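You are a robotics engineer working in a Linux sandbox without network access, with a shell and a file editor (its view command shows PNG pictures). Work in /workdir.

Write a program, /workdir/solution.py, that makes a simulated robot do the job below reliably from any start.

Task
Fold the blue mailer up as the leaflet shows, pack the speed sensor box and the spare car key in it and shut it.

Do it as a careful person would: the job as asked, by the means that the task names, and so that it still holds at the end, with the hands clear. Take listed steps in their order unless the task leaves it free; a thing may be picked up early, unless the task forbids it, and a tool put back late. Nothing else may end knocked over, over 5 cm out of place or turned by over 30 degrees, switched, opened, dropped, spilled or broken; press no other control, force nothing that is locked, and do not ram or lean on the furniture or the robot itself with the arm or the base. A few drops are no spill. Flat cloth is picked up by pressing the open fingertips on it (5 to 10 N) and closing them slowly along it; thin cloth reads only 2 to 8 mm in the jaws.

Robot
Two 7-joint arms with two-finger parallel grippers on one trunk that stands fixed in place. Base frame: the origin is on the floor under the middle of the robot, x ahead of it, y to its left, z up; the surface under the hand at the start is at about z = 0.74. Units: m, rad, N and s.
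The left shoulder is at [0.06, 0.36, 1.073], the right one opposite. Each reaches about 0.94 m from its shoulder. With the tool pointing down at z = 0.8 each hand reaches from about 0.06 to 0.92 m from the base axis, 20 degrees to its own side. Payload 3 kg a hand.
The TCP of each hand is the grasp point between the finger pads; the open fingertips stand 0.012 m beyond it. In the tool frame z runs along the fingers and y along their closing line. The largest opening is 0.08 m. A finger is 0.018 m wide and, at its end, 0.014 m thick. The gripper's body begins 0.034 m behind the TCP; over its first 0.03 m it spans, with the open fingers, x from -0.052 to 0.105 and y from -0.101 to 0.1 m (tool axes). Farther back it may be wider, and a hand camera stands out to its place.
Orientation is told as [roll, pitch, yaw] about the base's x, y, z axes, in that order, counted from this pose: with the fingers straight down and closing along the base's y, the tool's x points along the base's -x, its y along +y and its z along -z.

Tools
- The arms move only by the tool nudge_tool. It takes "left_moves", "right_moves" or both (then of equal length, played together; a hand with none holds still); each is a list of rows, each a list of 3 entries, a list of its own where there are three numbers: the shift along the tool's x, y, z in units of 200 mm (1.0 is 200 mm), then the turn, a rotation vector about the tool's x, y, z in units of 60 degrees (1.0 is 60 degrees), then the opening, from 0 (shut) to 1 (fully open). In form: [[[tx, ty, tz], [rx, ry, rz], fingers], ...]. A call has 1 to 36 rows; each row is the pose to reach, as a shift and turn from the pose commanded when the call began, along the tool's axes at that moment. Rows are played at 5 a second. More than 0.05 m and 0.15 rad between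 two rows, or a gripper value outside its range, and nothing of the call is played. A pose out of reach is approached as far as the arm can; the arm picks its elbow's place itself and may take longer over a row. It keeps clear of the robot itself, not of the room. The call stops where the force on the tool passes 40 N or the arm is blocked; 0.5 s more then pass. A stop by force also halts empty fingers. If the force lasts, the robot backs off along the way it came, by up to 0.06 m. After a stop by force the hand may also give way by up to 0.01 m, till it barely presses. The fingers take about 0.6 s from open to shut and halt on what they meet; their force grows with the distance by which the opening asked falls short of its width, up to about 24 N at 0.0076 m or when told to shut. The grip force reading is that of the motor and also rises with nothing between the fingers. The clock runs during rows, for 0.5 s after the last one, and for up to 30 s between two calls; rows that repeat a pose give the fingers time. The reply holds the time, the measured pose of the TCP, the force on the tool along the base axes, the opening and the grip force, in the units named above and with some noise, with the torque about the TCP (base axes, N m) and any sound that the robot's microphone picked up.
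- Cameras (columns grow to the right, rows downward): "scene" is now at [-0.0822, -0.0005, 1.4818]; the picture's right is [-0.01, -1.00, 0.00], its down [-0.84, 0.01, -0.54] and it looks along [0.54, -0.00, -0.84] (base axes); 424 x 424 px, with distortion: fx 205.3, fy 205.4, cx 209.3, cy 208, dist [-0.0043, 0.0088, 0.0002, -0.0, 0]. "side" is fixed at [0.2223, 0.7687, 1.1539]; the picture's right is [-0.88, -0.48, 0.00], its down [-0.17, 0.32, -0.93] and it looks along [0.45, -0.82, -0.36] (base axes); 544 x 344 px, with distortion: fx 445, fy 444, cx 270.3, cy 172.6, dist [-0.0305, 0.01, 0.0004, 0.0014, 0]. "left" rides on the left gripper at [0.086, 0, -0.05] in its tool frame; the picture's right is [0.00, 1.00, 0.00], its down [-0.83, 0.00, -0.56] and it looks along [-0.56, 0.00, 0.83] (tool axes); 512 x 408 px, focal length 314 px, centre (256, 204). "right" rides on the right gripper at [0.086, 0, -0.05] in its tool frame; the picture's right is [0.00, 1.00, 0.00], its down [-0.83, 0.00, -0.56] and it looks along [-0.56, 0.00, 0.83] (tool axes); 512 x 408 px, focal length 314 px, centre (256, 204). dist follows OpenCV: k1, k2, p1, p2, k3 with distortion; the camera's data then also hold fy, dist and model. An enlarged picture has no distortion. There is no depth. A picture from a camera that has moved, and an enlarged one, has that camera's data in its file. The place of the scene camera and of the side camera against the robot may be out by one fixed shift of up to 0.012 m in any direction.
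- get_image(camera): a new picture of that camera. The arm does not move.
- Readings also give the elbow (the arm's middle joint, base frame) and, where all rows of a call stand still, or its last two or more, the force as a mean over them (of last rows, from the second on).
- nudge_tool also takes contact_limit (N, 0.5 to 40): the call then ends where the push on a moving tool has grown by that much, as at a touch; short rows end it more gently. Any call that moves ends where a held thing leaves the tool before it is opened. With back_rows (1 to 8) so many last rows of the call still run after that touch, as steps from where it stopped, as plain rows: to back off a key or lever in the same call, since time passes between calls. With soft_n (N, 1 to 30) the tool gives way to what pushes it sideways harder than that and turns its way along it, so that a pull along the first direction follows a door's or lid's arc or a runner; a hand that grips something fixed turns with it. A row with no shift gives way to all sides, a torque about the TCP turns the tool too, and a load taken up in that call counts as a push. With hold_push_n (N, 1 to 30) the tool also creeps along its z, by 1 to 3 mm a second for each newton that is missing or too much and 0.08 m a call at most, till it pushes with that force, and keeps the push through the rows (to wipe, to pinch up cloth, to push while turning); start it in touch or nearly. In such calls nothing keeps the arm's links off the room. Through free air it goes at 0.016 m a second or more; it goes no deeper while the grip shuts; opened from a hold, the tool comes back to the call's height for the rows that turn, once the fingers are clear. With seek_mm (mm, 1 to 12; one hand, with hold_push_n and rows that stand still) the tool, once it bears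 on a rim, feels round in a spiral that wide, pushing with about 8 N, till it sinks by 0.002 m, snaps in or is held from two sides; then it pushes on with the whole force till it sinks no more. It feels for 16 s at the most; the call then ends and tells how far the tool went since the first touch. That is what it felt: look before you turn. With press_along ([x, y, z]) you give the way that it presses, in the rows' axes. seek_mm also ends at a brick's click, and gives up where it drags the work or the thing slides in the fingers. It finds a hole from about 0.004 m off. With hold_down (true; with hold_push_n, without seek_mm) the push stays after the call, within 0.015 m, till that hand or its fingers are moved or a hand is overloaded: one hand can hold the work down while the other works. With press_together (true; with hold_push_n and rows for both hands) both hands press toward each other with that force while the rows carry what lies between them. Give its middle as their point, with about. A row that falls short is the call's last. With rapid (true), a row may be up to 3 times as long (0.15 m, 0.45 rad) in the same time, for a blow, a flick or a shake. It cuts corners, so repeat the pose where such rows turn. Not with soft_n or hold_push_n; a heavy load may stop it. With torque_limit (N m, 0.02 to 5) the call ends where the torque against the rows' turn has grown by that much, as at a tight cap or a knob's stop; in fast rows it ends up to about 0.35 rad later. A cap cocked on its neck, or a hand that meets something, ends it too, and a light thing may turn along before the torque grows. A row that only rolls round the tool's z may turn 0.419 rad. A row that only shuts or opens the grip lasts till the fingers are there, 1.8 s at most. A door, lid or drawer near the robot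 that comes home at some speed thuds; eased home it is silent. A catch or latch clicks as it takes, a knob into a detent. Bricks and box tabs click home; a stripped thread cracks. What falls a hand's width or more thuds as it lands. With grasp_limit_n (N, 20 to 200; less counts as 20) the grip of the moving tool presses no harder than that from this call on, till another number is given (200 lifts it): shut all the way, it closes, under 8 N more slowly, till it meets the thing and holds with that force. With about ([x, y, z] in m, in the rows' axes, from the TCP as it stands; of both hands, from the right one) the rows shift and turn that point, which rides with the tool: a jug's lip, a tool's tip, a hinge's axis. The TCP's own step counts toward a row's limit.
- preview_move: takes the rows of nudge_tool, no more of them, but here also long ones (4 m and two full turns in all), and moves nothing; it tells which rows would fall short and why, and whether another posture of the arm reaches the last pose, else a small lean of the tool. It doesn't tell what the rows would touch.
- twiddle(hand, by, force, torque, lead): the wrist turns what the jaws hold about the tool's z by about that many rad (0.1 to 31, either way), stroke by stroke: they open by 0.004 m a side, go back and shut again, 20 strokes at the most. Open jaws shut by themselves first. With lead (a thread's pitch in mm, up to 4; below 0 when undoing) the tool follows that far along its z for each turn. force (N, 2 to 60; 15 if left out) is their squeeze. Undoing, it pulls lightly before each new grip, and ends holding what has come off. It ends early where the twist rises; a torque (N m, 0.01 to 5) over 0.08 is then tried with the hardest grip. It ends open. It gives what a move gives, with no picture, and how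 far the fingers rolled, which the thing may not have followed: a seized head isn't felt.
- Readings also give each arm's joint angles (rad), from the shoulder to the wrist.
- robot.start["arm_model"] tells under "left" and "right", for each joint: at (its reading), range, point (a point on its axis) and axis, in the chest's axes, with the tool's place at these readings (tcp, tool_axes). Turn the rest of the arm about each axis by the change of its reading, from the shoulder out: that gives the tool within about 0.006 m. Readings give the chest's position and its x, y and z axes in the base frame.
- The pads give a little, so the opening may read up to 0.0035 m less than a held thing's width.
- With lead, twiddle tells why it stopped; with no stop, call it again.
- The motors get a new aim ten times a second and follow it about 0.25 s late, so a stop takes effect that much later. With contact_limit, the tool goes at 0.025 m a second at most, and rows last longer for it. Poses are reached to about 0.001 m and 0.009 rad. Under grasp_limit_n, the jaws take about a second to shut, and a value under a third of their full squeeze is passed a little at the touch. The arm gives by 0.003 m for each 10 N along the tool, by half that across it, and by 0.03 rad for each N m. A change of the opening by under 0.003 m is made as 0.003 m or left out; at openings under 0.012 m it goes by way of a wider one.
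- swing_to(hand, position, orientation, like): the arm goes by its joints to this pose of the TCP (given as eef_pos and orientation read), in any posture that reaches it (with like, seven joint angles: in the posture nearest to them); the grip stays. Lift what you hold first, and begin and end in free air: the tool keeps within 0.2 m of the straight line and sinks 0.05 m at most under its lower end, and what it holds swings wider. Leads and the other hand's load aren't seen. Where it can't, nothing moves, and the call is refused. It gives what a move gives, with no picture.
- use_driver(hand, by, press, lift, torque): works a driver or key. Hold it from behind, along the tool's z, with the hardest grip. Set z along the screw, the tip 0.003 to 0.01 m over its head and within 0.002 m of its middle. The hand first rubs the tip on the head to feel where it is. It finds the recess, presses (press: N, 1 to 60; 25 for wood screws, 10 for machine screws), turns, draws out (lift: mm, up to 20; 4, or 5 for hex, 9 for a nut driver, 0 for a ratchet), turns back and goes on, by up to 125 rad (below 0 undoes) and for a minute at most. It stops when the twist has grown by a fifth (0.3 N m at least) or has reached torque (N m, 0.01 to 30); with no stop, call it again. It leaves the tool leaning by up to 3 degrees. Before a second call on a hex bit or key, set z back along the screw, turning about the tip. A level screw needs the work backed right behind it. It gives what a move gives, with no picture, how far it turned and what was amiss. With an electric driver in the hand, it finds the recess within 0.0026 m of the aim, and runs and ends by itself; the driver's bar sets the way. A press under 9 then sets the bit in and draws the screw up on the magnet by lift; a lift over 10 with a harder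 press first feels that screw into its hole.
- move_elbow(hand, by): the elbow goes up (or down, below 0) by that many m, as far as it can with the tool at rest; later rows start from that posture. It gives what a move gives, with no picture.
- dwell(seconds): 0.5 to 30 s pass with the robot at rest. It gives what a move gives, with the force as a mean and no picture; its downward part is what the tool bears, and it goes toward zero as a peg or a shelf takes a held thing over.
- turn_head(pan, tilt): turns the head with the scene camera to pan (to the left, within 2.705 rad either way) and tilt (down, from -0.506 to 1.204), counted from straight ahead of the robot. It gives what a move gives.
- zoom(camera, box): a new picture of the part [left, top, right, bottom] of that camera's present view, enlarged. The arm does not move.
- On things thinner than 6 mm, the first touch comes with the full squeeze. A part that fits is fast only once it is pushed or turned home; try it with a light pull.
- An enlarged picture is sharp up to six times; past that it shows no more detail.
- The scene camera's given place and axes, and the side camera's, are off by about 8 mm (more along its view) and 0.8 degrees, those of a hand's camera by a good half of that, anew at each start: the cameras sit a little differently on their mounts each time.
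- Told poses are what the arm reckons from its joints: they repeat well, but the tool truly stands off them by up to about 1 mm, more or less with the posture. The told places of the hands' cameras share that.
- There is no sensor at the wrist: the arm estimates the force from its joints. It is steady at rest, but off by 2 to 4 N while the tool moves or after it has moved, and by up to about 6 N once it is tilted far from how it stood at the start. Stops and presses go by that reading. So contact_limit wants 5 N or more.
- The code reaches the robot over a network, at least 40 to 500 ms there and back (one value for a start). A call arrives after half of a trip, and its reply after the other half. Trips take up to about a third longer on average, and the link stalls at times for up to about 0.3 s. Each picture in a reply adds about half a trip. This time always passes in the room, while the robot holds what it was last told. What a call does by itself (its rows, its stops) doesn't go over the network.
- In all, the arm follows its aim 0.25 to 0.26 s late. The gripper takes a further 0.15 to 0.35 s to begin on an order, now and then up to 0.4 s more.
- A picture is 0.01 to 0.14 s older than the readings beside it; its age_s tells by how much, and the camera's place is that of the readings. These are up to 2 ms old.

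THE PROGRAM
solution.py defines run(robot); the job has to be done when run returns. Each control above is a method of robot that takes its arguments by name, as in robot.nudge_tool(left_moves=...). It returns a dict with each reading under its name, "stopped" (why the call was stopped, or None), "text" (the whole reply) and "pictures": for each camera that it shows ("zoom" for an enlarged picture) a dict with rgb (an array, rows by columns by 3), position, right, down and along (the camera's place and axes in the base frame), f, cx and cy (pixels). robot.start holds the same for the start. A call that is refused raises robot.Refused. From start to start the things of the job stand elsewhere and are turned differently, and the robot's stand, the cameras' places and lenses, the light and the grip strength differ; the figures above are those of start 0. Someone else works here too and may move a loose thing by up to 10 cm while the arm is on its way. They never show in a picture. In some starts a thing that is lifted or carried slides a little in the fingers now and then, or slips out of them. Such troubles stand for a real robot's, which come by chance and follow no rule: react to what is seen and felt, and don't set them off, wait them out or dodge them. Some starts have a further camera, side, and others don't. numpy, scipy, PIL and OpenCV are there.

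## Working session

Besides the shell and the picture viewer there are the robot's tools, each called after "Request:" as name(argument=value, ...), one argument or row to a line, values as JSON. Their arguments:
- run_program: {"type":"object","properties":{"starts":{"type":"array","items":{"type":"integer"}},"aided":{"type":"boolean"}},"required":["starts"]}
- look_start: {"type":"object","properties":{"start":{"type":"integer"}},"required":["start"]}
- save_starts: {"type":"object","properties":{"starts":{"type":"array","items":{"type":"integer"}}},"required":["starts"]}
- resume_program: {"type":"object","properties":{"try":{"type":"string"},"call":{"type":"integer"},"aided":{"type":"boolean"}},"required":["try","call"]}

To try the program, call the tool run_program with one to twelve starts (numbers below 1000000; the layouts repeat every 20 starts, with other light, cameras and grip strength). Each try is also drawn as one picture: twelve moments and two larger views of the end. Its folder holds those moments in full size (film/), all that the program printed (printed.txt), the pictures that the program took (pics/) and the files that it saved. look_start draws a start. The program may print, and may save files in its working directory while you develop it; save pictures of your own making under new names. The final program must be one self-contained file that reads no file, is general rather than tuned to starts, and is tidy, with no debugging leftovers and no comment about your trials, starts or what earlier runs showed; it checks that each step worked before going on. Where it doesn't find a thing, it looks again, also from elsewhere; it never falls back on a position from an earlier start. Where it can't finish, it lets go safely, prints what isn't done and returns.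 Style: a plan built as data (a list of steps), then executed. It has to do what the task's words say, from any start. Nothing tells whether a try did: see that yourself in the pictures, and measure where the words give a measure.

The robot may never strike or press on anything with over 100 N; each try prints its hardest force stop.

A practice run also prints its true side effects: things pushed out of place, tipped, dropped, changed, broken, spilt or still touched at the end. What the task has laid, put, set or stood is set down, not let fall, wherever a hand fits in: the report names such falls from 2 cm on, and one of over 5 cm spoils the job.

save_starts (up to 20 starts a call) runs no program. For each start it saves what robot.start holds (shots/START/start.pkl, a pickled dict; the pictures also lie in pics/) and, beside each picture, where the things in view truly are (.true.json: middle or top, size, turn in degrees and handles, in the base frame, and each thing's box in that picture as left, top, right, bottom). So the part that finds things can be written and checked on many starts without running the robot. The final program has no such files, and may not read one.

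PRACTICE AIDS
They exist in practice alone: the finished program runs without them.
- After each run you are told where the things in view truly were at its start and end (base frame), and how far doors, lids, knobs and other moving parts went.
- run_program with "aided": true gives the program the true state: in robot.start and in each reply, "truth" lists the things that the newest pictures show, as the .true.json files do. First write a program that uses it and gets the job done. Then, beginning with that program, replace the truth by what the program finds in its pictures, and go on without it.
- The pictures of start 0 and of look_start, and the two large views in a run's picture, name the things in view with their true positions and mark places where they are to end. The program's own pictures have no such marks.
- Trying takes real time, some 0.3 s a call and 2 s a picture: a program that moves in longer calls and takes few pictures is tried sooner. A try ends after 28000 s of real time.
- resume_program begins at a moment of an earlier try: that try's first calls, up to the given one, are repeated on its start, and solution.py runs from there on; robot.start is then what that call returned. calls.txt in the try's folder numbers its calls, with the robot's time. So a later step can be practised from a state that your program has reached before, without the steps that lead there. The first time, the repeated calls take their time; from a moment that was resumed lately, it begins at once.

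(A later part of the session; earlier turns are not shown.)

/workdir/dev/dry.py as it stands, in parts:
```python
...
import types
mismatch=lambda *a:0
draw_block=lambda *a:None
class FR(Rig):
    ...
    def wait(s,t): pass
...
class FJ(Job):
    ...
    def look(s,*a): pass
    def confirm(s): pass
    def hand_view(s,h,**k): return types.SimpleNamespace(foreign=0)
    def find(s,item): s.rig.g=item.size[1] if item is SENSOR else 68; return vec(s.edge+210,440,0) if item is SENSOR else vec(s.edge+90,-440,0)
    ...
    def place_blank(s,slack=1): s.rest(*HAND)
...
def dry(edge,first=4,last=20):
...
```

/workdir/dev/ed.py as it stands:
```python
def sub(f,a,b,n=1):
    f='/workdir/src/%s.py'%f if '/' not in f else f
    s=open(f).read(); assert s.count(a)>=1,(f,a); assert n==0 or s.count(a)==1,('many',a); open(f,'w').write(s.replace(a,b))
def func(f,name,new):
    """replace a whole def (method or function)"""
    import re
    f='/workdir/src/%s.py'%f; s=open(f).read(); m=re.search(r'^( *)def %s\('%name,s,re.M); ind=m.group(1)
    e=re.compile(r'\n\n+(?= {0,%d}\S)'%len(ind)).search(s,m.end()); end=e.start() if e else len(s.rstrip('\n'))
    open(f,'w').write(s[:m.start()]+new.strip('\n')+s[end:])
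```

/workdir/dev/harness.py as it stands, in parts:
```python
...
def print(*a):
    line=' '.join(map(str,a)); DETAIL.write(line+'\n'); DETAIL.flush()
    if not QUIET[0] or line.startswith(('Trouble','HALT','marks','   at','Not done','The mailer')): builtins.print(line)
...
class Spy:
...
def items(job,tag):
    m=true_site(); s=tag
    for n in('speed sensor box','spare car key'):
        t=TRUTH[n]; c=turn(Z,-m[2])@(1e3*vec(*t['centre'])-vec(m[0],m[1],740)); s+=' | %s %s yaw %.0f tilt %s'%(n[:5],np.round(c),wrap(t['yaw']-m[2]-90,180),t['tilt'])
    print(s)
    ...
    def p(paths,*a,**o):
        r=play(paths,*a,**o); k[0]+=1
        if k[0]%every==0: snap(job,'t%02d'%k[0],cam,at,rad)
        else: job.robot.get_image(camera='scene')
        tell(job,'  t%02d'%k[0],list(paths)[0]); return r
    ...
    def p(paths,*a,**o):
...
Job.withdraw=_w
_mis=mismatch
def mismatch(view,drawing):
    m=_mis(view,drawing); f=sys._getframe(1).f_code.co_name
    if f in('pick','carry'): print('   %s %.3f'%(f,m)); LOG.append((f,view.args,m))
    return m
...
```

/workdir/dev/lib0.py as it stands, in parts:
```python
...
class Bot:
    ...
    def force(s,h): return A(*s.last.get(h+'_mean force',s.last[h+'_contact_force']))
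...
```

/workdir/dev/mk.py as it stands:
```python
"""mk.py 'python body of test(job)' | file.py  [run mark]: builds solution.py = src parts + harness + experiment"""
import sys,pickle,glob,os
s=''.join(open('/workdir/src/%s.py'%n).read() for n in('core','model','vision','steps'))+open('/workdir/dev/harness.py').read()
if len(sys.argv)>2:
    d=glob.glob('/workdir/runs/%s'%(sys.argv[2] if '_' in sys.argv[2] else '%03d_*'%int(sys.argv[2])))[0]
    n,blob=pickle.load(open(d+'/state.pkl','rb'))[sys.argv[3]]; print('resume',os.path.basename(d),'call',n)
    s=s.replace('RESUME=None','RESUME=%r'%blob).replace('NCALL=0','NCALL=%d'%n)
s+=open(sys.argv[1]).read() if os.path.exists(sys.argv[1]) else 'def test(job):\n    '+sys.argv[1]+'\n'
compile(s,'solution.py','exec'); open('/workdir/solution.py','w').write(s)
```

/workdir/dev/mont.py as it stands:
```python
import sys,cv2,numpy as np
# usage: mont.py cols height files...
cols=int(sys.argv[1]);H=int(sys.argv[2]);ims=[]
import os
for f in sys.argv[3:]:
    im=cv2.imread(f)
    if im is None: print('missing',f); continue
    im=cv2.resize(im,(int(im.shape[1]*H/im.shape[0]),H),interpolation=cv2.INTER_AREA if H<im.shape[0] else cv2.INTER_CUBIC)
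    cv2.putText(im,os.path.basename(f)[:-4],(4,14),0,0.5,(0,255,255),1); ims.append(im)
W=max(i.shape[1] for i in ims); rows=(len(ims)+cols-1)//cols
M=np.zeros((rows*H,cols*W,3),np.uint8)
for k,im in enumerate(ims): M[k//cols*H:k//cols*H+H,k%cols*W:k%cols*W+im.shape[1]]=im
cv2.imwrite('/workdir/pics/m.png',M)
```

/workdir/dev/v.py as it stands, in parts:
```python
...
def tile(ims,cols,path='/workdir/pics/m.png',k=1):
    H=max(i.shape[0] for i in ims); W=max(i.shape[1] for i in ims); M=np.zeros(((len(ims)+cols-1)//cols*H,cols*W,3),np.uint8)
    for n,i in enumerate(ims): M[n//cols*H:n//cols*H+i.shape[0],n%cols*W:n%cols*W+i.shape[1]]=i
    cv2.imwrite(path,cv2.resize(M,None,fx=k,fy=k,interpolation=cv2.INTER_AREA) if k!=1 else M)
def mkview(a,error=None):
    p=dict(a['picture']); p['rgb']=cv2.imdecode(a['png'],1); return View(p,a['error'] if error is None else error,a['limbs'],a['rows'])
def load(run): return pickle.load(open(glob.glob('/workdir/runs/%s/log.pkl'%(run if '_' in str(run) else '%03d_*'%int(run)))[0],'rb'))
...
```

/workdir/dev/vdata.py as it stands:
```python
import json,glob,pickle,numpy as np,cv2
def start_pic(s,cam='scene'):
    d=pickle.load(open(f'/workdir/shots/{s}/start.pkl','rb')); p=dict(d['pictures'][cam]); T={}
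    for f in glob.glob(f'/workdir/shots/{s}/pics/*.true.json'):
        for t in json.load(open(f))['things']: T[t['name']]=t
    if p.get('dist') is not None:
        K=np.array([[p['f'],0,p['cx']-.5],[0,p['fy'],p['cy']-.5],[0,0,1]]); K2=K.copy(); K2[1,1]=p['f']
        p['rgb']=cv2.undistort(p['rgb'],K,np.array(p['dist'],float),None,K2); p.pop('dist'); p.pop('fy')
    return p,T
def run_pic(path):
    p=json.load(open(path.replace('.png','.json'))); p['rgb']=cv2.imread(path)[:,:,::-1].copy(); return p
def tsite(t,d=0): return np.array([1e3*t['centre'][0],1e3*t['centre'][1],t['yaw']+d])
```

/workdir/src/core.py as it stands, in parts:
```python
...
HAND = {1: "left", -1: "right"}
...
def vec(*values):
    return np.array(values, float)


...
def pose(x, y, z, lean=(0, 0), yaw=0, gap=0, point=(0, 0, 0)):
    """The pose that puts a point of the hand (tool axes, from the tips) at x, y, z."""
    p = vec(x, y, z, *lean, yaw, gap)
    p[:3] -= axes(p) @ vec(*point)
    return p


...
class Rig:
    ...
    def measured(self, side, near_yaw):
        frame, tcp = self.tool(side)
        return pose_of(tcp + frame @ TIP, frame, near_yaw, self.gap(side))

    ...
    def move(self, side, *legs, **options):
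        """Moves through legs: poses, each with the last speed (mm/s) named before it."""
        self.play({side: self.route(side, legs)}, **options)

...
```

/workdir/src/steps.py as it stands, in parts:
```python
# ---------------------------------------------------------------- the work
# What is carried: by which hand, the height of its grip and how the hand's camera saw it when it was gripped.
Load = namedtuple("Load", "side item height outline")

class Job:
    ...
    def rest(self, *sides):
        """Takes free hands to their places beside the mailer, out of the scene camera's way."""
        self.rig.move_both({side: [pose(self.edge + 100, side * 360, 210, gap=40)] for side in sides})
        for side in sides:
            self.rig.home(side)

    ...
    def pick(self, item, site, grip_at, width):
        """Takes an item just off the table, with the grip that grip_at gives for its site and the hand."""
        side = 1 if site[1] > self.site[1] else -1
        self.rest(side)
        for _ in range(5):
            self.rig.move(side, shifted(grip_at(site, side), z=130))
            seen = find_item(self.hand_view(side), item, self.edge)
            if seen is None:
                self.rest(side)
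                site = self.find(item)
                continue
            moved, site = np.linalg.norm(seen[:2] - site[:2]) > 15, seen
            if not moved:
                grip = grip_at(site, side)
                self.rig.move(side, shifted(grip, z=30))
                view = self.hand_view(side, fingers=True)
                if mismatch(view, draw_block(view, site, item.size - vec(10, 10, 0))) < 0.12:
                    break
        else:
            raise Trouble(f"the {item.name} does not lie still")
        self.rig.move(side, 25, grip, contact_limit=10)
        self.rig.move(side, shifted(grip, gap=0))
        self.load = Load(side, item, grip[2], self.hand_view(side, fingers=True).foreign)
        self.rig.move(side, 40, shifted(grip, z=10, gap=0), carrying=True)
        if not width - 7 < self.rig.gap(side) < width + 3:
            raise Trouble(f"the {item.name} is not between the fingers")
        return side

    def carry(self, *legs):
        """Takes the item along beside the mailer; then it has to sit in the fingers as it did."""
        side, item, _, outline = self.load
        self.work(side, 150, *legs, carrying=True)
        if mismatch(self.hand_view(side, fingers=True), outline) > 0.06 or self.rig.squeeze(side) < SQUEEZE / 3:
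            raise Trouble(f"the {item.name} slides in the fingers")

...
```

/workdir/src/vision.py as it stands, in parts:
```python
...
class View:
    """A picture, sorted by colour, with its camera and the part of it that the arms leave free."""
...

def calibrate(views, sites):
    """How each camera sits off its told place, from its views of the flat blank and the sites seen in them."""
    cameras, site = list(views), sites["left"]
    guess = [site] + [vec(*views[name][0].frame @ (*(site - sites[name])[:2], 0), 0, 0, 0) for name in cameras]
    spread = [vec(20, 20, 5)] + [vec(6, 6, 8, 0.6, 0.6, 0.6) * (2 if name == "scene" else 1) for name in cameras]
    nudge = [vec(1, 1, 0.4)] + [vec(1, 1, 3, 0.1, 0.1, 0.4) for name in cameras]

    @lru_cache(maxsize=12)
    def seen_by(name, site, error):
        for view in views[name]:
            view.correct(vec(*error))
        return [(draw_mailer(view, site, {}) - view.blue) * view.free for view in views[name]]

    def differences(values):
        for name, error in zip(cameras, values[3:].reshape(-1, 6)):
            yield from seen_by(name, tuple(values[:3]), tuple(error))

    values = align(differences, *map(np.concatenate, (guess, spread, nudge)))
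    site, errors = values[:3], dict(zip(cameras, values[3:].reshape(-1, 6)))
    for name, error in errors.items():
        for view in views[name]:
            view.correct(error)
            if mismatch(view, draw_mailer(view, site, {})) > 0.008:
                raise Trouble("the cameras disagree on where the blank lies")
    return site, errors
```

Request:
run_program(
  starts=[6,7,8,10,12],
  aided=true,
)

```text
start 6: the program ran to its end; ended at 567 s after 320 calls; force stops 0; side effects: none; picture: runs/077_start6/film.png
truly, at the start (base frame, m): blue mailer middle [0.596, -0.039, 0.741], turned -82.0 degrees; speed sensor box middle [0.565, 0.234, 0.75], turned -18.0 degrees; blue mailer inside top [0.6, -0.038, 0.743], turned -82.0 degrees; spare car key middle [0.574, -0.302, 0.748], turned 105.0 degrees; blue mailer right inner wall middle [0.622, -0.223, 0.741], turned to -0.0 degrees (shut 90.0, open 0.0); blue mailer right wall top middle [0.617, -0.19, 0.741], turned to -0.0 degrees (shut 90.0, open 0.0); blue mailer right outer wall middle [0.612, -0.157, 0.741], turned to -0.0 degrees (shut 90.0, open 0.0); blue mailer right front ear middle [0.531, -0.157, 0.741], turned to -0.0 degrees (shut 90.0, open 0.0); blue mailer right back ear middle [0.691, -0.134, 0.741], turned to 0.0 degrees (shut 90.0, open 0.0); blue mailer right lid wing middle [0.771, -0.114, 0.741], turned to 0.0 degrees (shut 90.0, open 0.0); blue mailer left inner wall middle [0.57, 0.145, 0.741], turned to -0.0 degrees (shut 90.0, open 0.0); blue mailer front wall middle [0.515, -0.05, 0.741], turned to 0.0 degrees (shut 90.0, open 0.0); blue mailer left wall top middle [0.574, 0.112, 0.741], turned to -0.0 degrees (shut 90.0, open 0.0); blue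 mailer back wall middle [0.677, -0.027, 0.741], turned to -0.0 degrees (shut 90.0, open 0.0); blue mailer left back ear middle [0.66, 0.079, 0.741], turned to 0.0 degrees (shut 90.0, open 0.0); blue mailer left outer wall middle [0.579, 0.079, 0.741], turned to -0.0 degrees (shut 90.0, open 0.0)
truly, at the end (base frame, m): blue mailer middle [0.599, 0.001, 0.741], turned -90.0 degrees; speed sensor box middle [0.557, 0.264, 0.75], turned -91.0 degrees; blue mailer inside top [0.603, 0.001, 0.743], turned -90.0 degrees; spare car key middle [0.505, -0.443, 0.748], turned 90.0 degrees; blue mailer left lid wing middle [0.651, 0.1, 0.852], turned to -0.9 degrees (shut 90.0, open 0.0); blue mailer right lid wing middle [0.653, -0.098, 0.853], turned to -1.4 degrees (shut 90.0, open 0.0); blue mailer left wall top middle [0.599, 0.086, 0.803], turned to 85.0 degrees (shut 90.0, open 0.0); blue mailer right wall top middle [0.6, -0.085, 0.803], turned to 80.2 degrees (shut 90.0, open 0.0); blue mailer left front ear middle [0.57, 0.086, 0.771], turned to 89.4 degrees (shut 90.0, open 0.0); blue mailer right outer wall middle [0.6, -0.088, 0.772], turned to 89.6 degrees (shut 90.0, open 0.0); blue mailer left inner wall middle [0.599, 0.082, 0.773], turned to 94.3 degrees (shut 90.0, open 0.0); blue mailer tuck flap middle [0.652, 0.001, 0.929], turned to 0.8 degrees (shut 90.0, open 0.0); blue mailer lid middle [0.652, 0.001, 0.852], turned to 0.2 degrees (shut 90.0, open 0.0); blue mailer front wall middle [0.548, 0.0, 0.772], turned to 89.9 degrees (shut 90.0, open 0.0); blue mailer back wall middle [0.651, 0.001, 0.772], turned to 89.3 degrees (shut 90.0, open 0.0)
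truly, parts that move: blue mailer right inner wall turns from 90 (shut) to 0 (open) degrees: -0 at the start, -0 to 108.7 on the way, 99.1 at the end; blue mailer right wall top turns from 90 (shut) to 0 (open) degrees: -0 at the start, -0.3 to 95.9 on the way, 80.2 at the end; blue mailer right outer wall turns from 90 (shut) to 0 (open) degrees: -0 at the start, -0 to 90.4 on the way, 89.6 at the end; blue mailer right front ear turns from 90 (shut) to 0 (open) degrees: -0 at the start, -1.2 to 162.7 on the way, 89.5 at the end; blue mailer right back ear turns from 90 (shut) to 0 (open) degrees: 0 at the start, -32.6 to 150.8 on the way, 89.5 at the end; blue mailer right lid wing turns from 90 (shut) to 0 (open) degrees: 0 at the start, -1.5 to 0 on the way, -1.4 at the end; blue mailer left inner wall turns from 90 (shut) to 0 (open) degrees: -0 at the start, -0 to 108.4 on the way, 94.3 at the end; blue mailer front wall turns from 90 (shut) to 0 (open) degrees: 0 at the start, -2.6 to 134.9 on the way, 89.9 at the end
Trouble at 'pack the speed sensor box': the speed sensor box slides in the fingers
Trouble at 'pack the speed sensor box': the speed sensor box slides in the fingers
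Trouble at 'pack the speed sensor box': the speed sensor box slides in the fingers
Trouble at 'pack the speed sensor box': the speed sensor box slides in the fingers
HALT Trouble('gave up')
   at [('run', 1399), ('test', 1456), ('steps', 1391)]
marks 0:0 1:18 2:41 3:58 4:69 5:85 6:101 7:114 8:122 9:131 10:148 11:152 12:169 13:193 end:320

start 7: the program ran to its end; ended at 683 s after 320 calls; force stops 0; side effects: none; picture: runs/077_start7/film.png
truly, at the start (base frame, m): blue mailer middle [0.559, -0.097, 0.741], turned -70.0 degrees; speed sensor box middle [0.635, 0.24, 0.75], turned -145.0 degrees; blue mailer inside top [0.563, -0.096, 0.743], turned -70.0 degrees; spare car key middle [0.553, -0.336, 0.748], turned -49.0 degrees; blue mailer right front ear middle [0.52, -0.225, 0.741], turned to -0.0 degrees (shut 90.0, open 0.0); blue mailer right wall top middle [0.611, -0.241, 0.741], turned to -0.0 degrees (shut 90.0, open 0.0); blue mailer right outer wall middle [0.599, -0.209, 0.741], turned to -0.0 degrees (shut 90.0, open 0.0); blue mailer right inner wall middle [0.622, -0.272, 0.741], turned to -0.0 degrees (shut 90.0, open 0.0); blue mailer left lid wing middle [0.679, 0.051, 0.741], turned to 0.0 degrees (shut 90.0, open 0.0); blue mailer left back ear middle [0.599, 0.031, 0.741], turned to 0.0 degrees (shut 90.0, open 0.0); blue mailer front wall middle [0.482, -0.125, 0.741], turned to 0.0 degrees (shut 90.0, open 0.0); blue mailer left inner wall middle [0.496, 0.078, 0.741], turned to -0.0 degrees (shut 90.0, open 0.0); blue mailer left wall top middle [0.508, 0.047, 0.741], turned to -0.0 degrees (shut 90.0, open 0.0); blue mailer left outer wall middle [0.519, 0.015, 0.741], turned to -0.0 degrees (shut 90.0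, open 0.0); blue mailer lid middle [0.712, -0.042, 0.741], turned to -0.0 degrees (shut 90.0, open 0.0); blue mailer back wall middle [0.637, -0.069, 0.741], turned to -0.0 degrees (shut 90.0, open 0.0)
truly, at the end (base frame, m): blue mailer middle [0.594, 0.001, 0.741], turned -91.0 degrees; speed sensor box middle [0.558, 0.265, 0.75], turned -92.0 degrees; blue mailer inside top [0.598, 0.001, 0.743], turned -91.0 degrees; spare car key middle [0.505, -0.441, 0.748], turned 90.0 degrees; blue mailer right lid wing middle [0.646, -0.099, 0.853], turned to -1.4 degrees (shut 90.0, open 0.0); blue mailer left lid wing middle [0.648, 0.1, 0.852], turned to -1.1 degrees (shut 90.0, open 0.0); blue mailer left wall top middle [0.595, 0.087, 0.803], turned to 84.0 degrees (shut 90.0, open 0.0); blue mailer right wall top middle [0.593, -0.084, 0.803], turned to 80.8 degrees (shut 90.0, open 0.0); blue mailer left outer wall middle [0.595, 0.09, 0.772], turned to 89.6 degrees (shut 90.0, open 0.0); blue mailer right outer wall middle [0.593, -0.087, 0.772], turned to 89.6 degrees (shut 90.0, open 0.0); blue mailer left inner wall middle [0.595, 0.083, 0.774], turned to 95.3 degrees (shut 90.0, open 0.0); blue mailer right inner wall middle [0.593, -0.08, 0.774], turned to 98.4 degrees (shut 90.0, open 0.0); blue mailer right back ear middle [0.622, -0.084, 0.771], turned to 89.4 degrees (shut 90.0, open 0.0); blue mailer tuck flap middle [0.647, 0.001, 0.929], turned to 0.7 degrees (shut 90.0, open 0.0); blue mailer lid middle [0.646, 0.001, 0.852], turned to 0.2 degrees (shut 90.0, open 0.0); blue mailer front wall middle [0.542, 0.002, 0.772], turned to 90.3 degrees (shut 90.0, open 0.0)
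truly, parts that move: blue mailer right front ear turns from 90 (shut) to 0 (open) degrees: -0 at the start, -0.6 to 163.6 on the way, 89.5 at the end; blue mailer right wall top turns from 90 (shut) to 0 (open) degrees: -0 at the start, -0.3 to 98.7 on the way, 80.8 at the end; blue mailer right outer wall turns from 90 (shut) to 0 (open) degrees: -0 at the start, -0.2 to 90.3 on the way, 89.6 at the end; blue mailer right inner wall turns from 90 (shut) to 0 (open) degrees: -0 at the start, -0 to 108.6 on the way, 98.4 at the end; blue mailer left lid wing turns from 90 (shut) to 0 (open) degrees: 0 at the start, -1.1 to 0.1 on the way, -1.1 at the end; blue mailer left back ear turns from 90 (shut) to 0 (open) degrees: 0 at the start, -35.4 to 151.8 on the way, 89.4 at the end; blue mailer front wall turns from 90 (shut) to 0 (open) degrees: 0 at the start, -2.5 to 134.5 on the way, 90.3 at the end; blue mailer left inner wall turns from 90 (shut) to 0 (open) degrees: -0 at the start, -0 to 108 on the way, 95.3 at the end
Trouble at 'pack the speed sensor box': the speed sensor box slides in the fingers
Trouble at 'pack the speed sensor box': the speed sensor box slides in the fingers
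Trouble at 'pack the speed sensor box': the speed sensor box slides in the fingers
Trouble at 'pack the speed sensor box': the speed sensor box slides in the fingers
HALT Trouble('gave up')
   at [('run', 1399), ('test', 1456), ('steps', 1391)]
marks 0:0 1:18 2:35 3:52 4:64 5:80 6:96 7:109 8:117 9:126 10:143 11:147 12:163 13:187 end:320

start 8: the program ran to its end; ended at 705 s after 313 calls; force stops 0; side effects: speed sensor box was let fall 3 cm into its place; picture: runs/077_start8/film.png
truly, at the start (base frame, m): blue mailer middle [0.616, -0.066, 0.741], turned -111.0 degrees; speed sensor box middle [0.544, 0.201, 0.75], turned -94.0 degrees; blue mailer inside top [0.619, -0.068, 0.743], turned -111.0 degrees; spare car key middle [0.558, -0.342, 0.748], turned -62.0 degrees; blue mailer left front ear middle [0.578, 0.063, 0.741], turned to -0.0 degrees (shut 90.0, open 0.0); blue mailer right inner wall middle [0.55, -0.24, 0.741], turned to -0.0 degrees (shut 90.0, open 0.0); blue mailer left inner wall middle [0.681, 0.108, 0.741], turned to -0.0 degrees (shut 90.0, open 0.0); blue mailer left wall top middle [0.67, 0.077, 0.741], turned to -0.0 degrees (shut 90.0, open 0.0); blue mailer left outer wall middle [0.658, 0.045, 0.741], turned to -0.0 degrees (shut 90.0, open 0.0); blue mailer right wall top middle [0.562, -0.209, 0.741], turned to -0.0 degrees (shut 90.0, open 0.0); blue mailer right outer wall middle [0.574, -0.178, 0.741], turned to -0.0 degrees (shut 90.0, open 0.0); blue mailer front wall middle [0.539, -0.038, 0.741], turned to 0.0 degrees (shut 90.0, open 0.0); blue mailer right front ear middle [0.502, -0.139, 0.741], turned to -0.0 degrees (shut 90.0, open 0.0); blue mailer right back ear middle [0.653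, -0.195, 0.741], turned to 0.0 degrees (shut 90.0, open 0.0); blue mailer left back ear middle [0.729, 0.006, 0.741], turned to 0.0 degrees (shut 90.0, open 0.0); blue mailer back wall middle [0.693, -0.095, 0.741], turned to -0.0 degrees (shut 90.0, open 0.0)
truly, at the end (base frame, m): blue mailer middle [0.601, 0.001, 0.741], turned -89.0 degrees; speed sensor box middle [0.63, -0.008, 0.753], turned -89.0 degrees; blue mailer inside top [0.605, 0.001, 0.743], turned -89.0 degrees; spare car key middle [0.576, 0.001, 0.751], turned -89.0 degrees; blue mailer left wall top middle [0.6, 0.086, 0.803], turned to 81.7 degrees (shut 90.0, open 0.0); blue mailer right wall top middle [0.603, -0.084, 0.803], turned to 80.4 degrees (shut 90.0, open 0.0); blue mailer left outer wall middle [0.6, 0.089, 0.772], turned to 89.6 degrees (shut 90.0, open 0.0); blue mailer left front ear middle [0.571, 0.085, 0.771], turned to 89.5 degrees (shut 90.0, open 0.0); blue mailer right outer wall middle [0.603, -0.088, 0.772], turned to 89.6 degrees (shut 90.0, open 0.0); blue mailer right front ear middle [0.574, -0.085, 0.771], turned to 89.5 degrees (shut 90.0, open 0.0); blue mailer left inner wall middle [0.6, 0.082, 0.774], turned to 97.5 degrees (shut 90.0, open 0.0); blue mailer left lid wing middle [0.601, 0.077, 0.778], turned to 91.3 degrees (shut 90.0, open 0.0); blue mailer left back ear middle [0.628, 0.086, 0.77], turned to 89.5 degrees (shut 90.0, open 0.0); blue mailer right inner wall middle [0.603, -0.081, 0.774], turned to 98.8 degrees (shut 90.0, open 0.0); blue mailer right lid wing middle [0.604, -0.074, 0.778], turned to 94.7 degrees (shut 90.0, open 0.0); blue mailer right back ear middle [0.631, -0.084, 0.77], turned to 89.5 degrees (shut 90.0, open 0.0)
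truly, parts that move: blue mailer left front ear turns from 90 (shut) to 0 (open) degrees: -0 at the start, -0 to 160 on the way, 89.5 at the end; blue mailer right inner wall turns from 90 (shut) to 0 (open) degrees: -0 at the start, -0 to 109.1 on the way, 98.8 at the end; blue mailer left inner wall turns from 90 (shut) to 0 (open) degrees: -0 at the start, -0 to 108.1 on the way, 97.5 at the end; blue mailer left wall top turns from 90 (shut) to 0 (open) degrees: -0 at the start, -0 to 98.3 on the way, 81.7 at the end; blue mailer left outer wall turns from 90 (shut) to 0 (open) degrees: -0 at the start, -0 to 89.9 on the way, 89.6 at the end; blue mailer right wall top turns from 90 (shut) to 0 (open) degrees: -0 at the start, -0.2 to 98.8 on the way, 80.4 at the end; blue mailer right outer wall turns from 90 (shut) to 0 (open) degrees: -0 at the start, -0.2 to 90.3 on the way, 89.6 at the end; blue mailer front wall turns from 90 (shut) to 0 (open) degrees: 0 at the start, -2.6 to 132.7 on the way, 89.3 at the end
marks 0:0 1:18 2:35 3:53 4:64 5:80 6:96 7:109 8:117 9:126 10:143 11:147 12:165 13:190 14:220 15:237 16:262 17:273 18:287 19:293 end:313

start 10: the program ran to its end; ended at 786 s after 378 calls; force stops 3, the hardest at 46 N; side effects: speed sensor box was let fall 3 cm into its place; picture: runs/077_start10/film.png
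truly, at the start (base frame, m): blue mailer middle [0.612, -0.11, 0.741], turned -116.0 degrees; speed sensor box middle [0.668, 0.247, 0.75], turned -13.0 degrees; blue mailer inside top [0.615, -0.112, 0.743], turned -116.0 degrees; spare car key middle [0.71, -0.388, 0.748], turned -113.0 degrees; blue mailer left front ear middle [0.587, 0.022, 0.741], turned to -0.0 degrees (shut 90.0, open 0.0); blue mailer front wall middle [0.539, -0.074, 0.741], turned to 0.0 degrees (shut 90.0, open 0.0); blue mailer left outer wall middle [0.664, -0.004, 0.741], turned to -0.0 degrees (shut 90.0, open 0.0); blue mailer left wall top middle [0.679, 0.027, 0.741], turned to -0.0 degrees (shut 90.0, open 0.0); blue mailer left inner wall middle [0.694, 0.056, 0.741], turned to -0.0 degrees (shut 90.0, open 0.0); blue mailer right inner wall middle [0.53, -0.277, 0.741], turned to -0.0 degrees (shut 90.0, open 0.0); blue mailer right wall top middle [0.544, -0.248, 0.741], turned to -0.0 degrees (shut 90.0, open 0.0); blue mailer right front ear middle [0.492, -0.171, 0.741], turned to -0.0 degrees (shut 90.0, open 0.0); blue mailer right outer wall middle [0.559, -0.217, 0.741], turned to -0.0 degrees (shut 90.0, open 0.0); blue mailer left back ear middle [0.732, -0.05, 0.741], turned to 0.0 degrees (shut 90.0, open 0.0); blue mailer right back ear middle [0.637, -0.242, 0.741], turned to 0.0 degrees (shut 90.0, open 0.0); blue mailer back wall middle [0.686, -0.147, 0.741], turned to -0.0 degrees (shut 90.0, open 0.0)
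truly, at the end (base frame, m): blue mailer middle [0.609, 0.001, 0.741], turned -91.0 degrees; speed sensor box middle [0.638, -0.008, 0.753], turned -91.0 degrees; blue mailer inside top [0.613, 0.001, 0.743], turned -91.0 degrees; spare car key middle [0.584, 0.002, 0.751], turned -91.0 degrees; blue mailer left wall top middle [0.61, 0.086, 0.803], turned to 85.5 degrees (shut 90.0, open 0.0); blue mailer right wall top middle [0.608, -0.084, 0.803], turned to 83.5 degrees (shut 90.0, open 0.0); blue mailer left outer wall middle [0.61, 0.09, 0.772], turned to 89.6 degrees (shut 90.0, open 0.0); blue mailer left front ear middle [0.581, 0.086, 0.771], turned to 89.4 degrees (shut 90.0, open 0.0); blue mailer right outer wall middle [0.608, -0.087, 0.772], turned to 89.6 degrees (shut 90.0, open 0.0); blue mailer right front ear middle [0.579, -0.084, 0.771], turned to 89.4 degrees (shut 90.0, open 0.0); blue mailer left inner wall middle [0.61, 0.082, 0.773], turned to 93.8 degrees (shut 90.0, open 0.0); blue mailer right inner wall middle [0.608, -0.08, 0.774], turned to 95.8 degrees (shut 90.0, open 0.0); blue mailer left lid wing middle [0.611, 0.077, 0.778], turned to 91.7 degrees (shut 90.0, open 0.0); blue mailer left back ear middle [0.639, 0.086, 0.77], turned to 89.5 degrees (shut 90.0, open 0.0); blue mailer right back ear middle [0.637, -0.084, 0.77], turned to 89.5 degrees (shut 90.0, open 0.0); blue mailer right lid wing middle [0.61, -0.074, 0.778], turned to 96.0 degrees (shut 90.0, open 0.0)
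truly, parts that move: blue mailer left front ear turns from 90 (shut) to 0 (open) degrees: -0 at the start, -0 to 155.9 on the way, 89.4 at the end; blue mailer front wall turns from 90 (shut) to 0 (open) degrees: 0 at the start, -2.5 to 134.2 on the way, 89.2 at the end; blue mailer left outer wall turns from 90 (shut) to 0 (open) degrees: -0 at the start, -0 to 89.8 on the way, 89.6 at the end; blue mailer left wall top turns from 90 (shut) to 0 (open) degrees: -0 at the start, -0 to 98.4 on the way, 85.5 at the end; blue mailer left inner wall turns from 90 (shut) to 0 (open) degrees: -0 at the start, -0.1 to 98 on the way, 93.8 at the end; blue mailer right inner wall turns from 90 (shut) to 0 (open) degrees: -0 at the start, -0 to 100.1 on the way, 95.8 at the end; blue mailer right wall top turns from 90 (shut) to 0 (open) degrees: -0 at the start, -0.3 to 95.4 on the way, 83.5 at the end; blue mailer right front ear turns from 90 (shut) to 0 (open) degrees: -0 at the start, -0.1 to 161 on the way, 89.4 at the end
Trouble at 'slide the blank to the table's edge': stopped in row 24 (right hand): the force on the tool passed its limit at 46 N (the readings are from after the stop); the commanded pose is now the measured one
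Trouble at 'slide the blank to the table's edge': stopped in row 15 (right hand): the force on the tool passed its limit at 40 N (the readings are from after the stop); the commanded pose is now the measured one
Trouble at 'slide the blank to the table's edge': stopped in row 16 (right hand): the force on the tool passed its limit at 40 N (the readings are from after the stop); the commanded pose is now the measured one
marks 0:0 1:18 2:35 3:52 4:132 5:148 6:164 7:177 8:185 9:194 10:211 11:215 12:231 13:255 14:285 15:302 16:327 17:338 18:352 19:358 end:378

start 12: the program ran to its end; ended at 617 s after 350 calls; force stops 0; side effects: none; picture: runs/077_start12/film.png
truly, at the start (base frame, m): blue mailer middle [0.635, -0.064, 0.741], turned -135.0 degrees; speed sensor box middle [0.699, 0.252, 0.75], turned -32.0 degrees; blue mailer inside top [0.638, -0.067, 0.743], turned -135.0 degrees; spare car key middle [0.666, -0.342, 0.748], turned -131.0 degrees; blue mailer left front ear middle [0.655, 0.069, 0.741], turned to -0.0 degrees (shut 90.0, open 0.0); blue mailer front wall middle [0.578, -0.006, 0.741], turned to 0.0 degrees (shut 90.0, open 0.0); blue mailer left outer wall middle [0.72, 0.019, 0.741], turned to -0.0 degrees (shut 90.0, open 0.0); blue mailer right inner wall middle [0.503, -0.195, 0.741], turned to -0.0 degrees (shut 90.0, open 0.0); blue mailer left wall top middle [0.744, 0.043, 0.741], turned to -0.0 degrees (shut 90.0, open 0.0); blue mailer right wall top middle [0.526, -0.172, 0.741], turned to -0.0 degrees (shut 90.0, open 0.0); blue mailer right front ear middle [0.502, -0.082, 0.741], turned to -0.0 degrees (shut 90.0, open 0.0); blue mailer left inner wall middle [0.767, 0.066, 0.741], turned to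 -0.0 degrees (shut 90.0, open 0.0); blue mailer right outer wall middle [0.55, -0.148, 0.741], turned to -0.0 degrees (shut 90.0, open 0.0); blue mailer right back ear middle [0.615, -0.197, 0.741], turned to 0.0 degrees (shut 90.0, open 0.0); blue mailer left back ear middle [0.768, -0.046, 0.741], turned to 0.0 degrees (shut 90.0, open 0.0); blue mailer right lid wing middle [0.679, -0.25, 0.741], turned to 0.0 degrees (shut 90.0, open 0.0)
truly, at the end (base frame, m): blue mailer middle [0.61, -0.001, 0.741], turned -93.0 degrees; speed sensor box middle [0.588, 0.267, 0.75], turned 86.0 degrees; blue mailer inside top [0.614, -0.001, 0.743], turned -93.0 degrees; spare car key middle [0.555, -0.44, 0.748], turned -90.0 degrees; blue mailer right lid wing middle [0.659, -0.103, 0.853], turned to -1.2 degrees (shut 90.0, open 0.0); blue mailer left lid wing middle [0.668, 0.096, 0.852], turned to -1.1 degrees (shut 90.0, open 0.0); blue mailer right wall top middle [0.606, -0.086, 0.803], turned to 79.9 degrees (shut 90.0, open 0.0); blue mailer left wall top middle [0.614, 0.084, 0.803], turned to 80.5 degrees (shut 90.0, open 0.0); blue mailer right outer wall middle [0.606, -0.089, 0.772], turned to 89.6 degrees (shut 90.0, open 0.0); blue mailer left outer wall middle [0.615, 0.087, 0.772], turned to 89.6 degrees (shut 90.0, open 0.0); blue mailer right inner wall middle [0.607, -0.082, 0.774], turned to 99.3 degrees (shut 90.0, open 0.0); blue mailer tuck flap middle [0.663, -0.004, 0.929], turned to 0.8 degrees (shut 90.0, open 0.0); blue mailer lid middle [0.663, -0.004, 0.852], turned to 0.2 degrees (shut 90.0, open 0.0); blue mailer front wall middle [0.559, 0.001, 0.772], turned to 89.8 degrees (shut 90.0, open 0.0); blue mailer back wall middle [0.662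, -0.004, 0.772], turned to 89.3 degrees (shut 90.0, open 0.0)
truly, parts that move: blue mailer left front ear turns from 90 (shut) to 0 (open) degrees: -0 at the start, -2 to 155.1 on the way, 89.5 at the end; blue mailer front wall turns from 90 (shut) to 0 (open) degrees: 0 at the start, -2.5 to 135.4 on the way, 89.8 at the end; blue mailer left outer wall turns from 90 (shut) to 0 (open) degrees: -0 at the start, -0 to 89.9 on the way, 89.6 at the end; blue mailer right inner wall turns from 90 (shut) to 0 (open) degrees: -0 at the start, -0 to 109.1 on the way, 99.3 at the end; blue mailer left wall top turns from 90 (shut) to 0 (open) degrees: -0 at the start, -0 to 98.3 on the way, 80.5 at the end; blue mailer right wall top turns from 90 (shut) to 0 (open) degrees: -0 at the start, -0.3 to 97.7 on the way, 79.9 at the end; blue mailer right front ear turns from 90 (shut) to 0 (open) degrees: -0 at the start, -2 to 162.6 on the way, 89.5 at the end; blue mailer left inner wall turns from 90 (shut) to 0 (open) degrees: -0 at the start, -0 to 99.8 on the way, 98.8 at the end
Trouble at 'stand the back wall upright': the back stands at 84 degrees
Trouble at 'pack the speed sensor box': the speed sensor box slides in the fingers
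Trouble at 'pack the speed sensor box': the speed sensor box slides in the fingers
Trouble at 'pack the speed sensor box': the speed sensor box slides in the fingers
Trouble at 'pack the speed sensor box': the speed sensor box slides in the fingers
HALT Trouble('gave up')
   at [('run', 1399), ('test', 1456), ('steps', 1391)]
marks 0:0 1:18 2:35 3:52 4:64 5:80 6:96 7:109 8:117 9:126 10:143 11:171 12:190 13:214 end:350
```

```bash
cd /workdir; for s in 6 7 8 10 12; do echo $s $(grep -h "   carry\|   pick" runs/077_start$s/detail.txt | tr -s ' ' | tr -d '\n'); done; python3 - <<'E'
exec(open('/workdir/dev/v.py').read())
import os
ims=[]
for s in (6,12,8):
    L=load('077_start%d'%s); c=[e for e in L if e[0]=='carry'][:2]
    fs=sorted(glob.glob('/workdir/runs/077_start%d/pics/*left.png'%s)); 
    vs=[mkview(e[1]) for e in c]
    # picture before the first carry
    k=[i for i,f in enumerate(fs) if (lambda a:a.shape==vs[0].picture['rgb'].shape and (a[:,:,::-1]==vs[0].picture['rgb']).all())(cv2.imread(f))]
    row=[cv2.imread(fs[k[0]-1])] if k else [np.zeros((408,512,3),np.uint8)]
    row+=[np.ascontiguousarray(v.picture['rgb'][:,:,::-1]) for v in vs]
    ims+=row; print(s,k,[(e[1],round(e[7],1),round(1e3*e[9],1)) for e in L if e[0]=='q' and e[2]==13][5:10])
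tile(ims,3,k=0.7)
E
```

```text
6 pick 0.713 pick 0.000 pick 0.013 pick 0.000 carry 0.085 pick 0.000 carry 0.104 pick 0.013 carry 0.098 pick 0.000 carry 0.070
7 pick 0.000 pick 0.021 pick 0.000 carry 0.074 pick 0.999 pick 0.000 carry 0.079 pick 0.000 carry 0.079 pick 0.000 carry 0.075
8 pick 0.000 pick 0.058 pick 0.000 carry 0.042 carry 0.025 pick 0.008 carry 0.018 carry 0.013
10 pick 0.000 pick 0.003 pick 0.000 carry 0.053 carry 0.028 pick 0.044 carry 0.023 carry 0.014
12 pick 0.000 pick 0.000 pick 0.000 carry 0.065 pick 0.000 carry 0.069 pick 0.000 carry 0.066 pick 1.000 pick 0.000 carry 0.312
6 [13] [(201, 0.0, 65.5), (203, 0.1, 65.5), (205, 0.0, 65.5), (206, 18.0, 38.9), (208, 18.2, 38.9)]
12 [10] [(222, 0.0, 65.3), (224, 0.2, 65.3), (226, 0.1, 65.3), (227, 19.8, 38.8), (229, 20.0, 38.8)]
8 [10] [(198, 0.1, 64.8), (200, 0.0, 64.8), (202, 0.0, 64.8), (203, 19.5, 38.8), (205, 19.4, 38.8)]
```

View /workdir/pics/m.png

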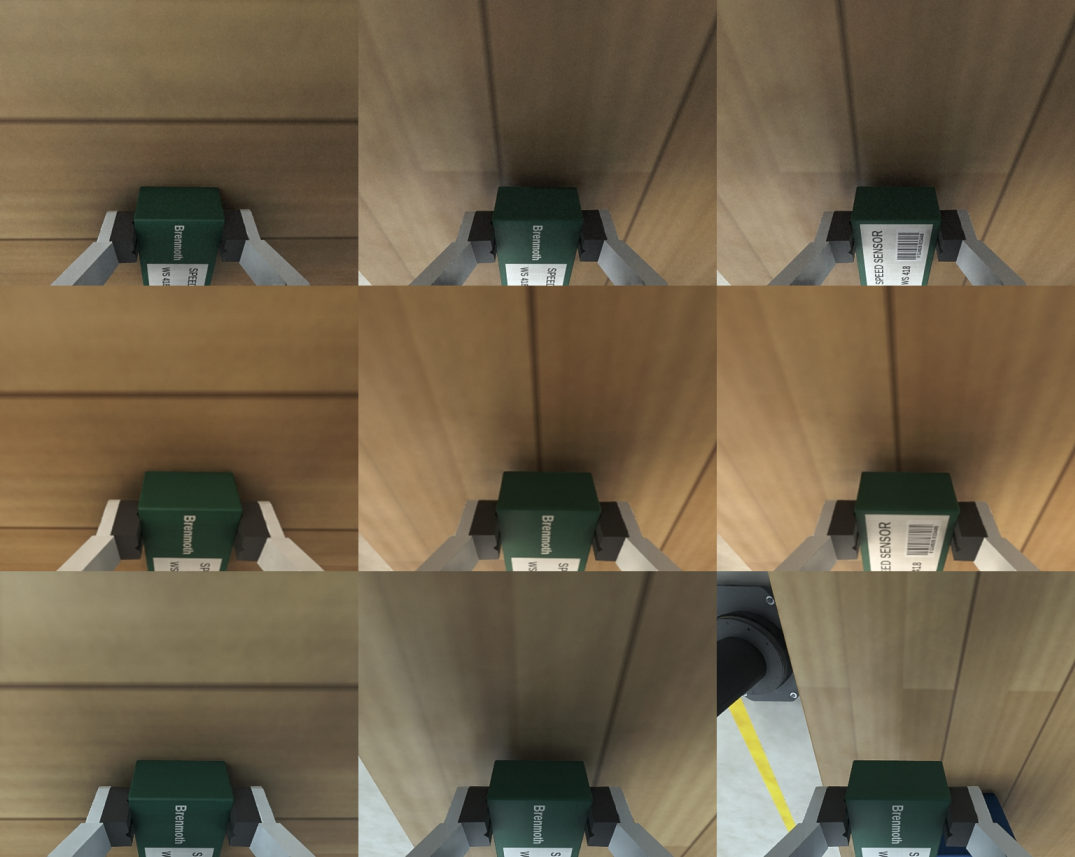

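```bash
cd /workdir && cat > /tmp/sl.py <<'E'
exec(open('/workdir/dev/v.py').read())
def slide(before,now):
    a,b=[cv2.GaussianBlur(cv2.cvtColor(p,cv2.COLOR_RGB2GRAY),(0,0),1.5).astype(np.float32) for p in(before,now)]
    _,s,_,at=cv2.minMaxLoc(cv2.matchTemplate(b[250:408,180:332],a[290:375,210:302],cv2.TM_CCOEFF_NORMED))
    return round(s,2),at[0]-30,at[1]-40
for r in ('075_start4','076_start4','077_start6','077_start7','077_start8','077_start10','077_start12'):
    L=load(r); out=[]
    P=[(f,cv2.imread(f)[:,:,::-1]) for f in sorted(glob.glob('/workdir/runs/%s/pics/*t.png'%r))]
    idx=lambda a:[i for i,(f,p) in enumerate(P) if p.shape==a.shape and (p==a).all()][0]
    for e in L:
        if e[0]=='pick': ref=idx(cv2.imdecode(e[1]['png'],1))+1
        if e[0]=='carry': out.append((e[1]['step'],*slide(np.ascontiguousarray(P[ref][1]),cv2.imdecode(e[1]['png'],1))))
    print(r,out)
E
python3 /tmp/sl.py; sed -n '/== 2 /,/== 3 /p' runs/077_start10/detail.txt | cut -c1-150 | grep -v "^Trouble"; sed -n '/== 9 /,/== 10 /p' runs/077_start12/detail.txt | cut -c1-170; python3 dev/mont.py 3 330 runs/077_start10/w[123]_scene.png
```

```text
075_start4 [(15, 0.88, -1, -39), (15, 1.0, 0, 0), (15, 0.91, 0, 0)]
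076_start4 [(15, 0.99, 0, 0), (15, 1.0, 0, 0), (15, 0.92, 0, 0)]
077_start6 [(13, 0.67, 0, 0), (13, 0.87, 0, 0), (13, 0.64, 0, 1), (13, 1.0, 0, 0)]
077_start7 [(13, 0.95, 0, 0), (13, 0.64, 0, 0), (13, 0.92, -1, 0), (13, 0.58, 0, 0)]
077_start8 [(13, 0.77, 0, 0), (13, 0.81, 0, 0), (15, 0.99, 0, 0), (15, 0.9, 0, 0)]
077_start10 [(13, 0.61, 0, 0), (13, 0.66, 0, 0), (15, 0.99, 0, 0), (15, 0.92, 0, 0)]
077_start12 [(13, 0.7, 0, 0), (13, 0.93, -1, 0), (13, 0.65, 0, 0), (13, 0.94, -1, 0)]
== 2 put_aside t92 n52  | 612 -110 -26 | j1 -0.5 -0.5
   fit mis 0.002 err [ 1.2 -0.6 -0.4] 
   fit mis 0.002 err [ 1.4 -0.6 -0.4] 
   [59] stopped: stopped in row 24 (right hand): the force on the tool passed its limit at 46 N (the readings are from after the stop); the commanded 
   trouble t105 n60  | 562 -10 -23 | j1 -0.0 0.0 | lag [0. 0. 0.] F [-2.  7.  1.] gap 0.0
   trouble t105 n60  | 562 -10 -23 | j1 -0.0 0.0 | lag [0. 0. 0.] F [ 0. -5.  0.] gap 0.0
   fit mis 0.002 err [ 1.5  0.2 -0.6] 
   fit mis 0.002 err [ 1.4  0.7 -0.6] 
   fit mis 0.002 err [ 1.4  0.8 -0.6] 
   [82] stopped: stopped in row 15 (right hand): the force on the tool passed its limit at 40 N (the readings are from after the stop); the commanded 
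   trouble t135 n83 fearL 6 | 556 -9 -13 | j1 0.1 0.1 | lag [0. 0. 0.] F [-1.  4. -0.] gap 0.0
   trouble t135 n83 fearL 6 | 556 -9 -13 | j1 0.1 0.1 | lag [0. 0. 0.] F [ 1. -2. -1.] gap 9.2
   fit mis 0.002 err [1.4 0.1 0. ] 
   fit mis 0.002 err [1.6 0.1 0. ] 
   fit mis 0.002 err [1.6 0.2 0. ] 
   [105] stopped: stopped in row 16 (right hand): the force on the tool passed its limit at 40 N (the readings are from after the stop); the commanded
   trouble t162 n106 fearL 7 | 555 -9 -2 | j1 0.2 0.2 | lag [0. 0. 0.] F [-2.  5. -1.] gap 0.0
   trouble t162 n106 fearL 7 | 555 -9 -2 | j1 0.2 0.2 | lag [0. 0. 0.] F [ 2. -4. -2.] gap 9.0
   fit mis 0.001 err [ 1.7  0.1 -0.2] 
   fit mis 0.001 err [ 1.7  0.1 -0.2] 
   fit mis 0.001 err [ 1.8  0.2 -0.3] 
   fit mis 0.000 err [2.1 0.5 0.1] 
== 3 place_blank t196 n132 fearL 8 | 515 -10 -1 | j1 -0.1 -0.1
== 9 fold_ears t325 n143 front 88 back 71 fearL 90 bearL 86 fearR 94 bearR 87 | 603 -3 -1 | j1 -0.1 0.1
   fit mis 0.000 err [ 2.4  1.1 -0.4] back -1 front 0 bearL -1 bearR -0 fearL -3 fearR -0
Trouble at 'stand the back wall upright': the back stands at 84 degrees
   trouble t338 n148 front 88 back 84 fearL 90 bearL 86 fearR 94 bearR 87 | 603 -3 -1 | j1 -0.1 0.1 | lag [0.8 0.1 1.7] F [ 0. -2.  5.] gap 2.9
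   trouble t338 n148 front 88 back 84 fearL 90 bearL 86 fearR 94 bearR 87 | 603 -3 -1 | j1 -0.1 0.1 | lag [-0.2 -0.2  0. ] F [-4.  2. -0.] gap 40.0
   fit mis 0.000 err [ 2.1  1.1 -0. ] back -1 front 0 bearL -1 bearR -0 fearL -2 fearR -0
   fit mis 0.000 err [ 2.6  1.  -0.7] back -0 front 0 bearL -1 bearR -0 fearL -2 fearR -1
== 10 stand_back t375 n171 front 88 back 87 fearL 90 bearL 86 fearR 94 bearR 87 | 606 -2 -2 | j1 -0.1 0.1
```

View /workdir/pics/m.png

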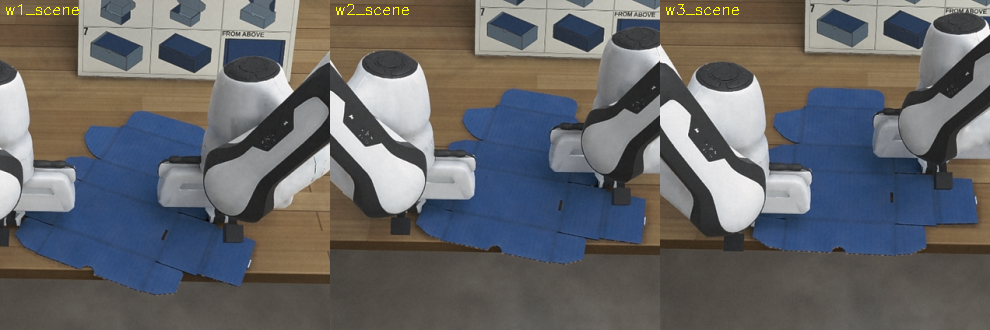

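```bash
cd /workdir && python3 - <<'E'
exec(open('/workdir/dev/ed.py').read())
sub('steps','''# What is carried: by which hand, the height of its grip and how the hand's camera saw it when it was gripped.
Load = namedtuple("Load", "side item height outline")''','''# What is carried: by which hand, the height of its grip and the hand's picture of it when it was gripped.
Load = namedtuple("Load", "side item height picture")''')
func('steps','hand_view','''    def hand_picture(self, side):
        return self.robot.get_image(camera=HAND[side])["pictures"][HAND[side]]

    def hand_view(self, side, fingers=False):
        """The view of a hand's camera, with or without the part that shows its fingers."""
        picture = self.hand_picture(side)
        return View(picture, self.errors[HAND[side]], rows=None if fingers else int(picture["cy"] + 0.24 * picture["f"]))
''')
sub('steps','self.hand_view(side, fingers=True).foreign)','self.hand_picture(side))')
sub('steps','''        side, item, _, outline = self.load''','''        side, item, _, before = self.load''')
sub('steps','mismatch(self.hand_view(side, fingers=True), outline) > 0.06 or','slippage(before, self.hand_picture(side)) > 2.5 or')
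sub('vision','''def calibrate(views, sites):''','''def slippage(before, now):
    """How far the print on a thing between the fingers has moved from one picture of that hand to another."""
    def patch(picture, margin):
        top, left, bottom, right = (picture["f"] * vec(0.27, -0.15, 0.53, 0.15) + 2 * [picture["cy"], picture["cx"]]).astype(int)
        grey = cv2.GaussianBlur(picture["rgb"].mean(2, dtype=np.float32), (0, 0), 1.5)
        return grey[top - margin:bottom + margin, left - margin:right + margin]

    reach, distance = 30, 95
    place = cv2.minMaxLoc(cv2.matchTemplate(patch(now, reach), patch(before, 0), cv2.TM_CCOEFF_NORMED))[3]
    return np.linalg.norm(vec(*place) - reach) * distance / now["f"]


def calibrate(views, sites):''')
p='/workdir/dev/harness.py'; s=open(p).read()
s=s.replace("_mis=mismatch\n","""_slip=slippage
def slippage(a,b):
    m=_slip(a,b); print('   slippage %.1f'%m); return m
_mis=mismatch
""")
open(p,'w').write(s)
p='/workdir/dev/dry.py'; s=open(p).read()
s=s.replace("mismatch=lambda *a:0","mismatch=slippage=lambda *a:0").replace("    def confirm(s): pass","    def confirm(s): pass\n    def hand_picture(s,h): return None")
open(p,'w').write(s)
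s=open('/tmp/sl.py').read().replace("*slide(np.ascontiguousarray(P[ref][1]),cv2.imdecode(e[1]['png'],1))","round(float(slippage(dict(e[1]['picture'],rgb=P[ref][1]),dict(e[1]['picture'],rgb=cv2.imdecode(e[1]['png'],1)))),1)")
open('/tmp/sl.py','w').write(s)
E
python3 /tmp/sl.py
cat > dev/x.py <<'E'
def test(job):
    r=job.rig; job.rest(*HAND)
    for h,spots in ((-1,((640,-330),(700,-330),(540,-330))),(1,((500,120),(600,140),(700,130)))):
        for x,y in spots:
            r.move(h,pose(x,y,40),60,pose(x,y,5)); r.wait(.5); f0=r.force(h); s=''
            for z in (1,0,-1,-2):
                r.move(h,5,pose(x,y,z)); r.wait(.5); s+=' | %d: z%.2f F%.1f'%(z,r.measured(h,0)[2],(r.force(h)-f0)[2])
            print(h,x,y,s); r.move(h,60,pose(x,y,40))
    job.rest(*HAND)
    play=r.play
    def p(paths,**o):
        n=max(map(len,paths.values()))
        if n<20: return play(paths,**o)
        for i in range(0,n,4):
            try: play({s:v[i:i+4] for s,v in paths.items()},**o)
            finally: print(i,*['%s z%.1f F%s'%(r.aim[h][:2].round(),r.measured(h,0)[2],r.force(h).round()) for h in HAND])
    r.play=p
    job.place_blank()
E
python3 dev/mk.py dev/x.py 077_start10 3
```

```text
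075_start4 [(15, 9.1), (15, 0.0), (15, 0.3)]
076_start4 [(15, 0.0), (15, 0.0), (15, 0.0)]
077_start6 [(13, 0.3), (13, 0.0), (13, 0.3), (13, 0.0)]
077_start7 [(13, 0.3), (13, 0.0), (13, 0.3), (13, 0.0)]
077_start8 [(13, 0.3), (13, 0.0), (15, 0.0), (15, 0.0)]
077_start10 [(13, 0.0), (13, 0.0), (15, 0.0), (15, 0.0)]
077_start12 [(13, 0.0), (13, 0.3), (13, 0.0), (13, 0.3)]
resume 077_start10 call 52
```

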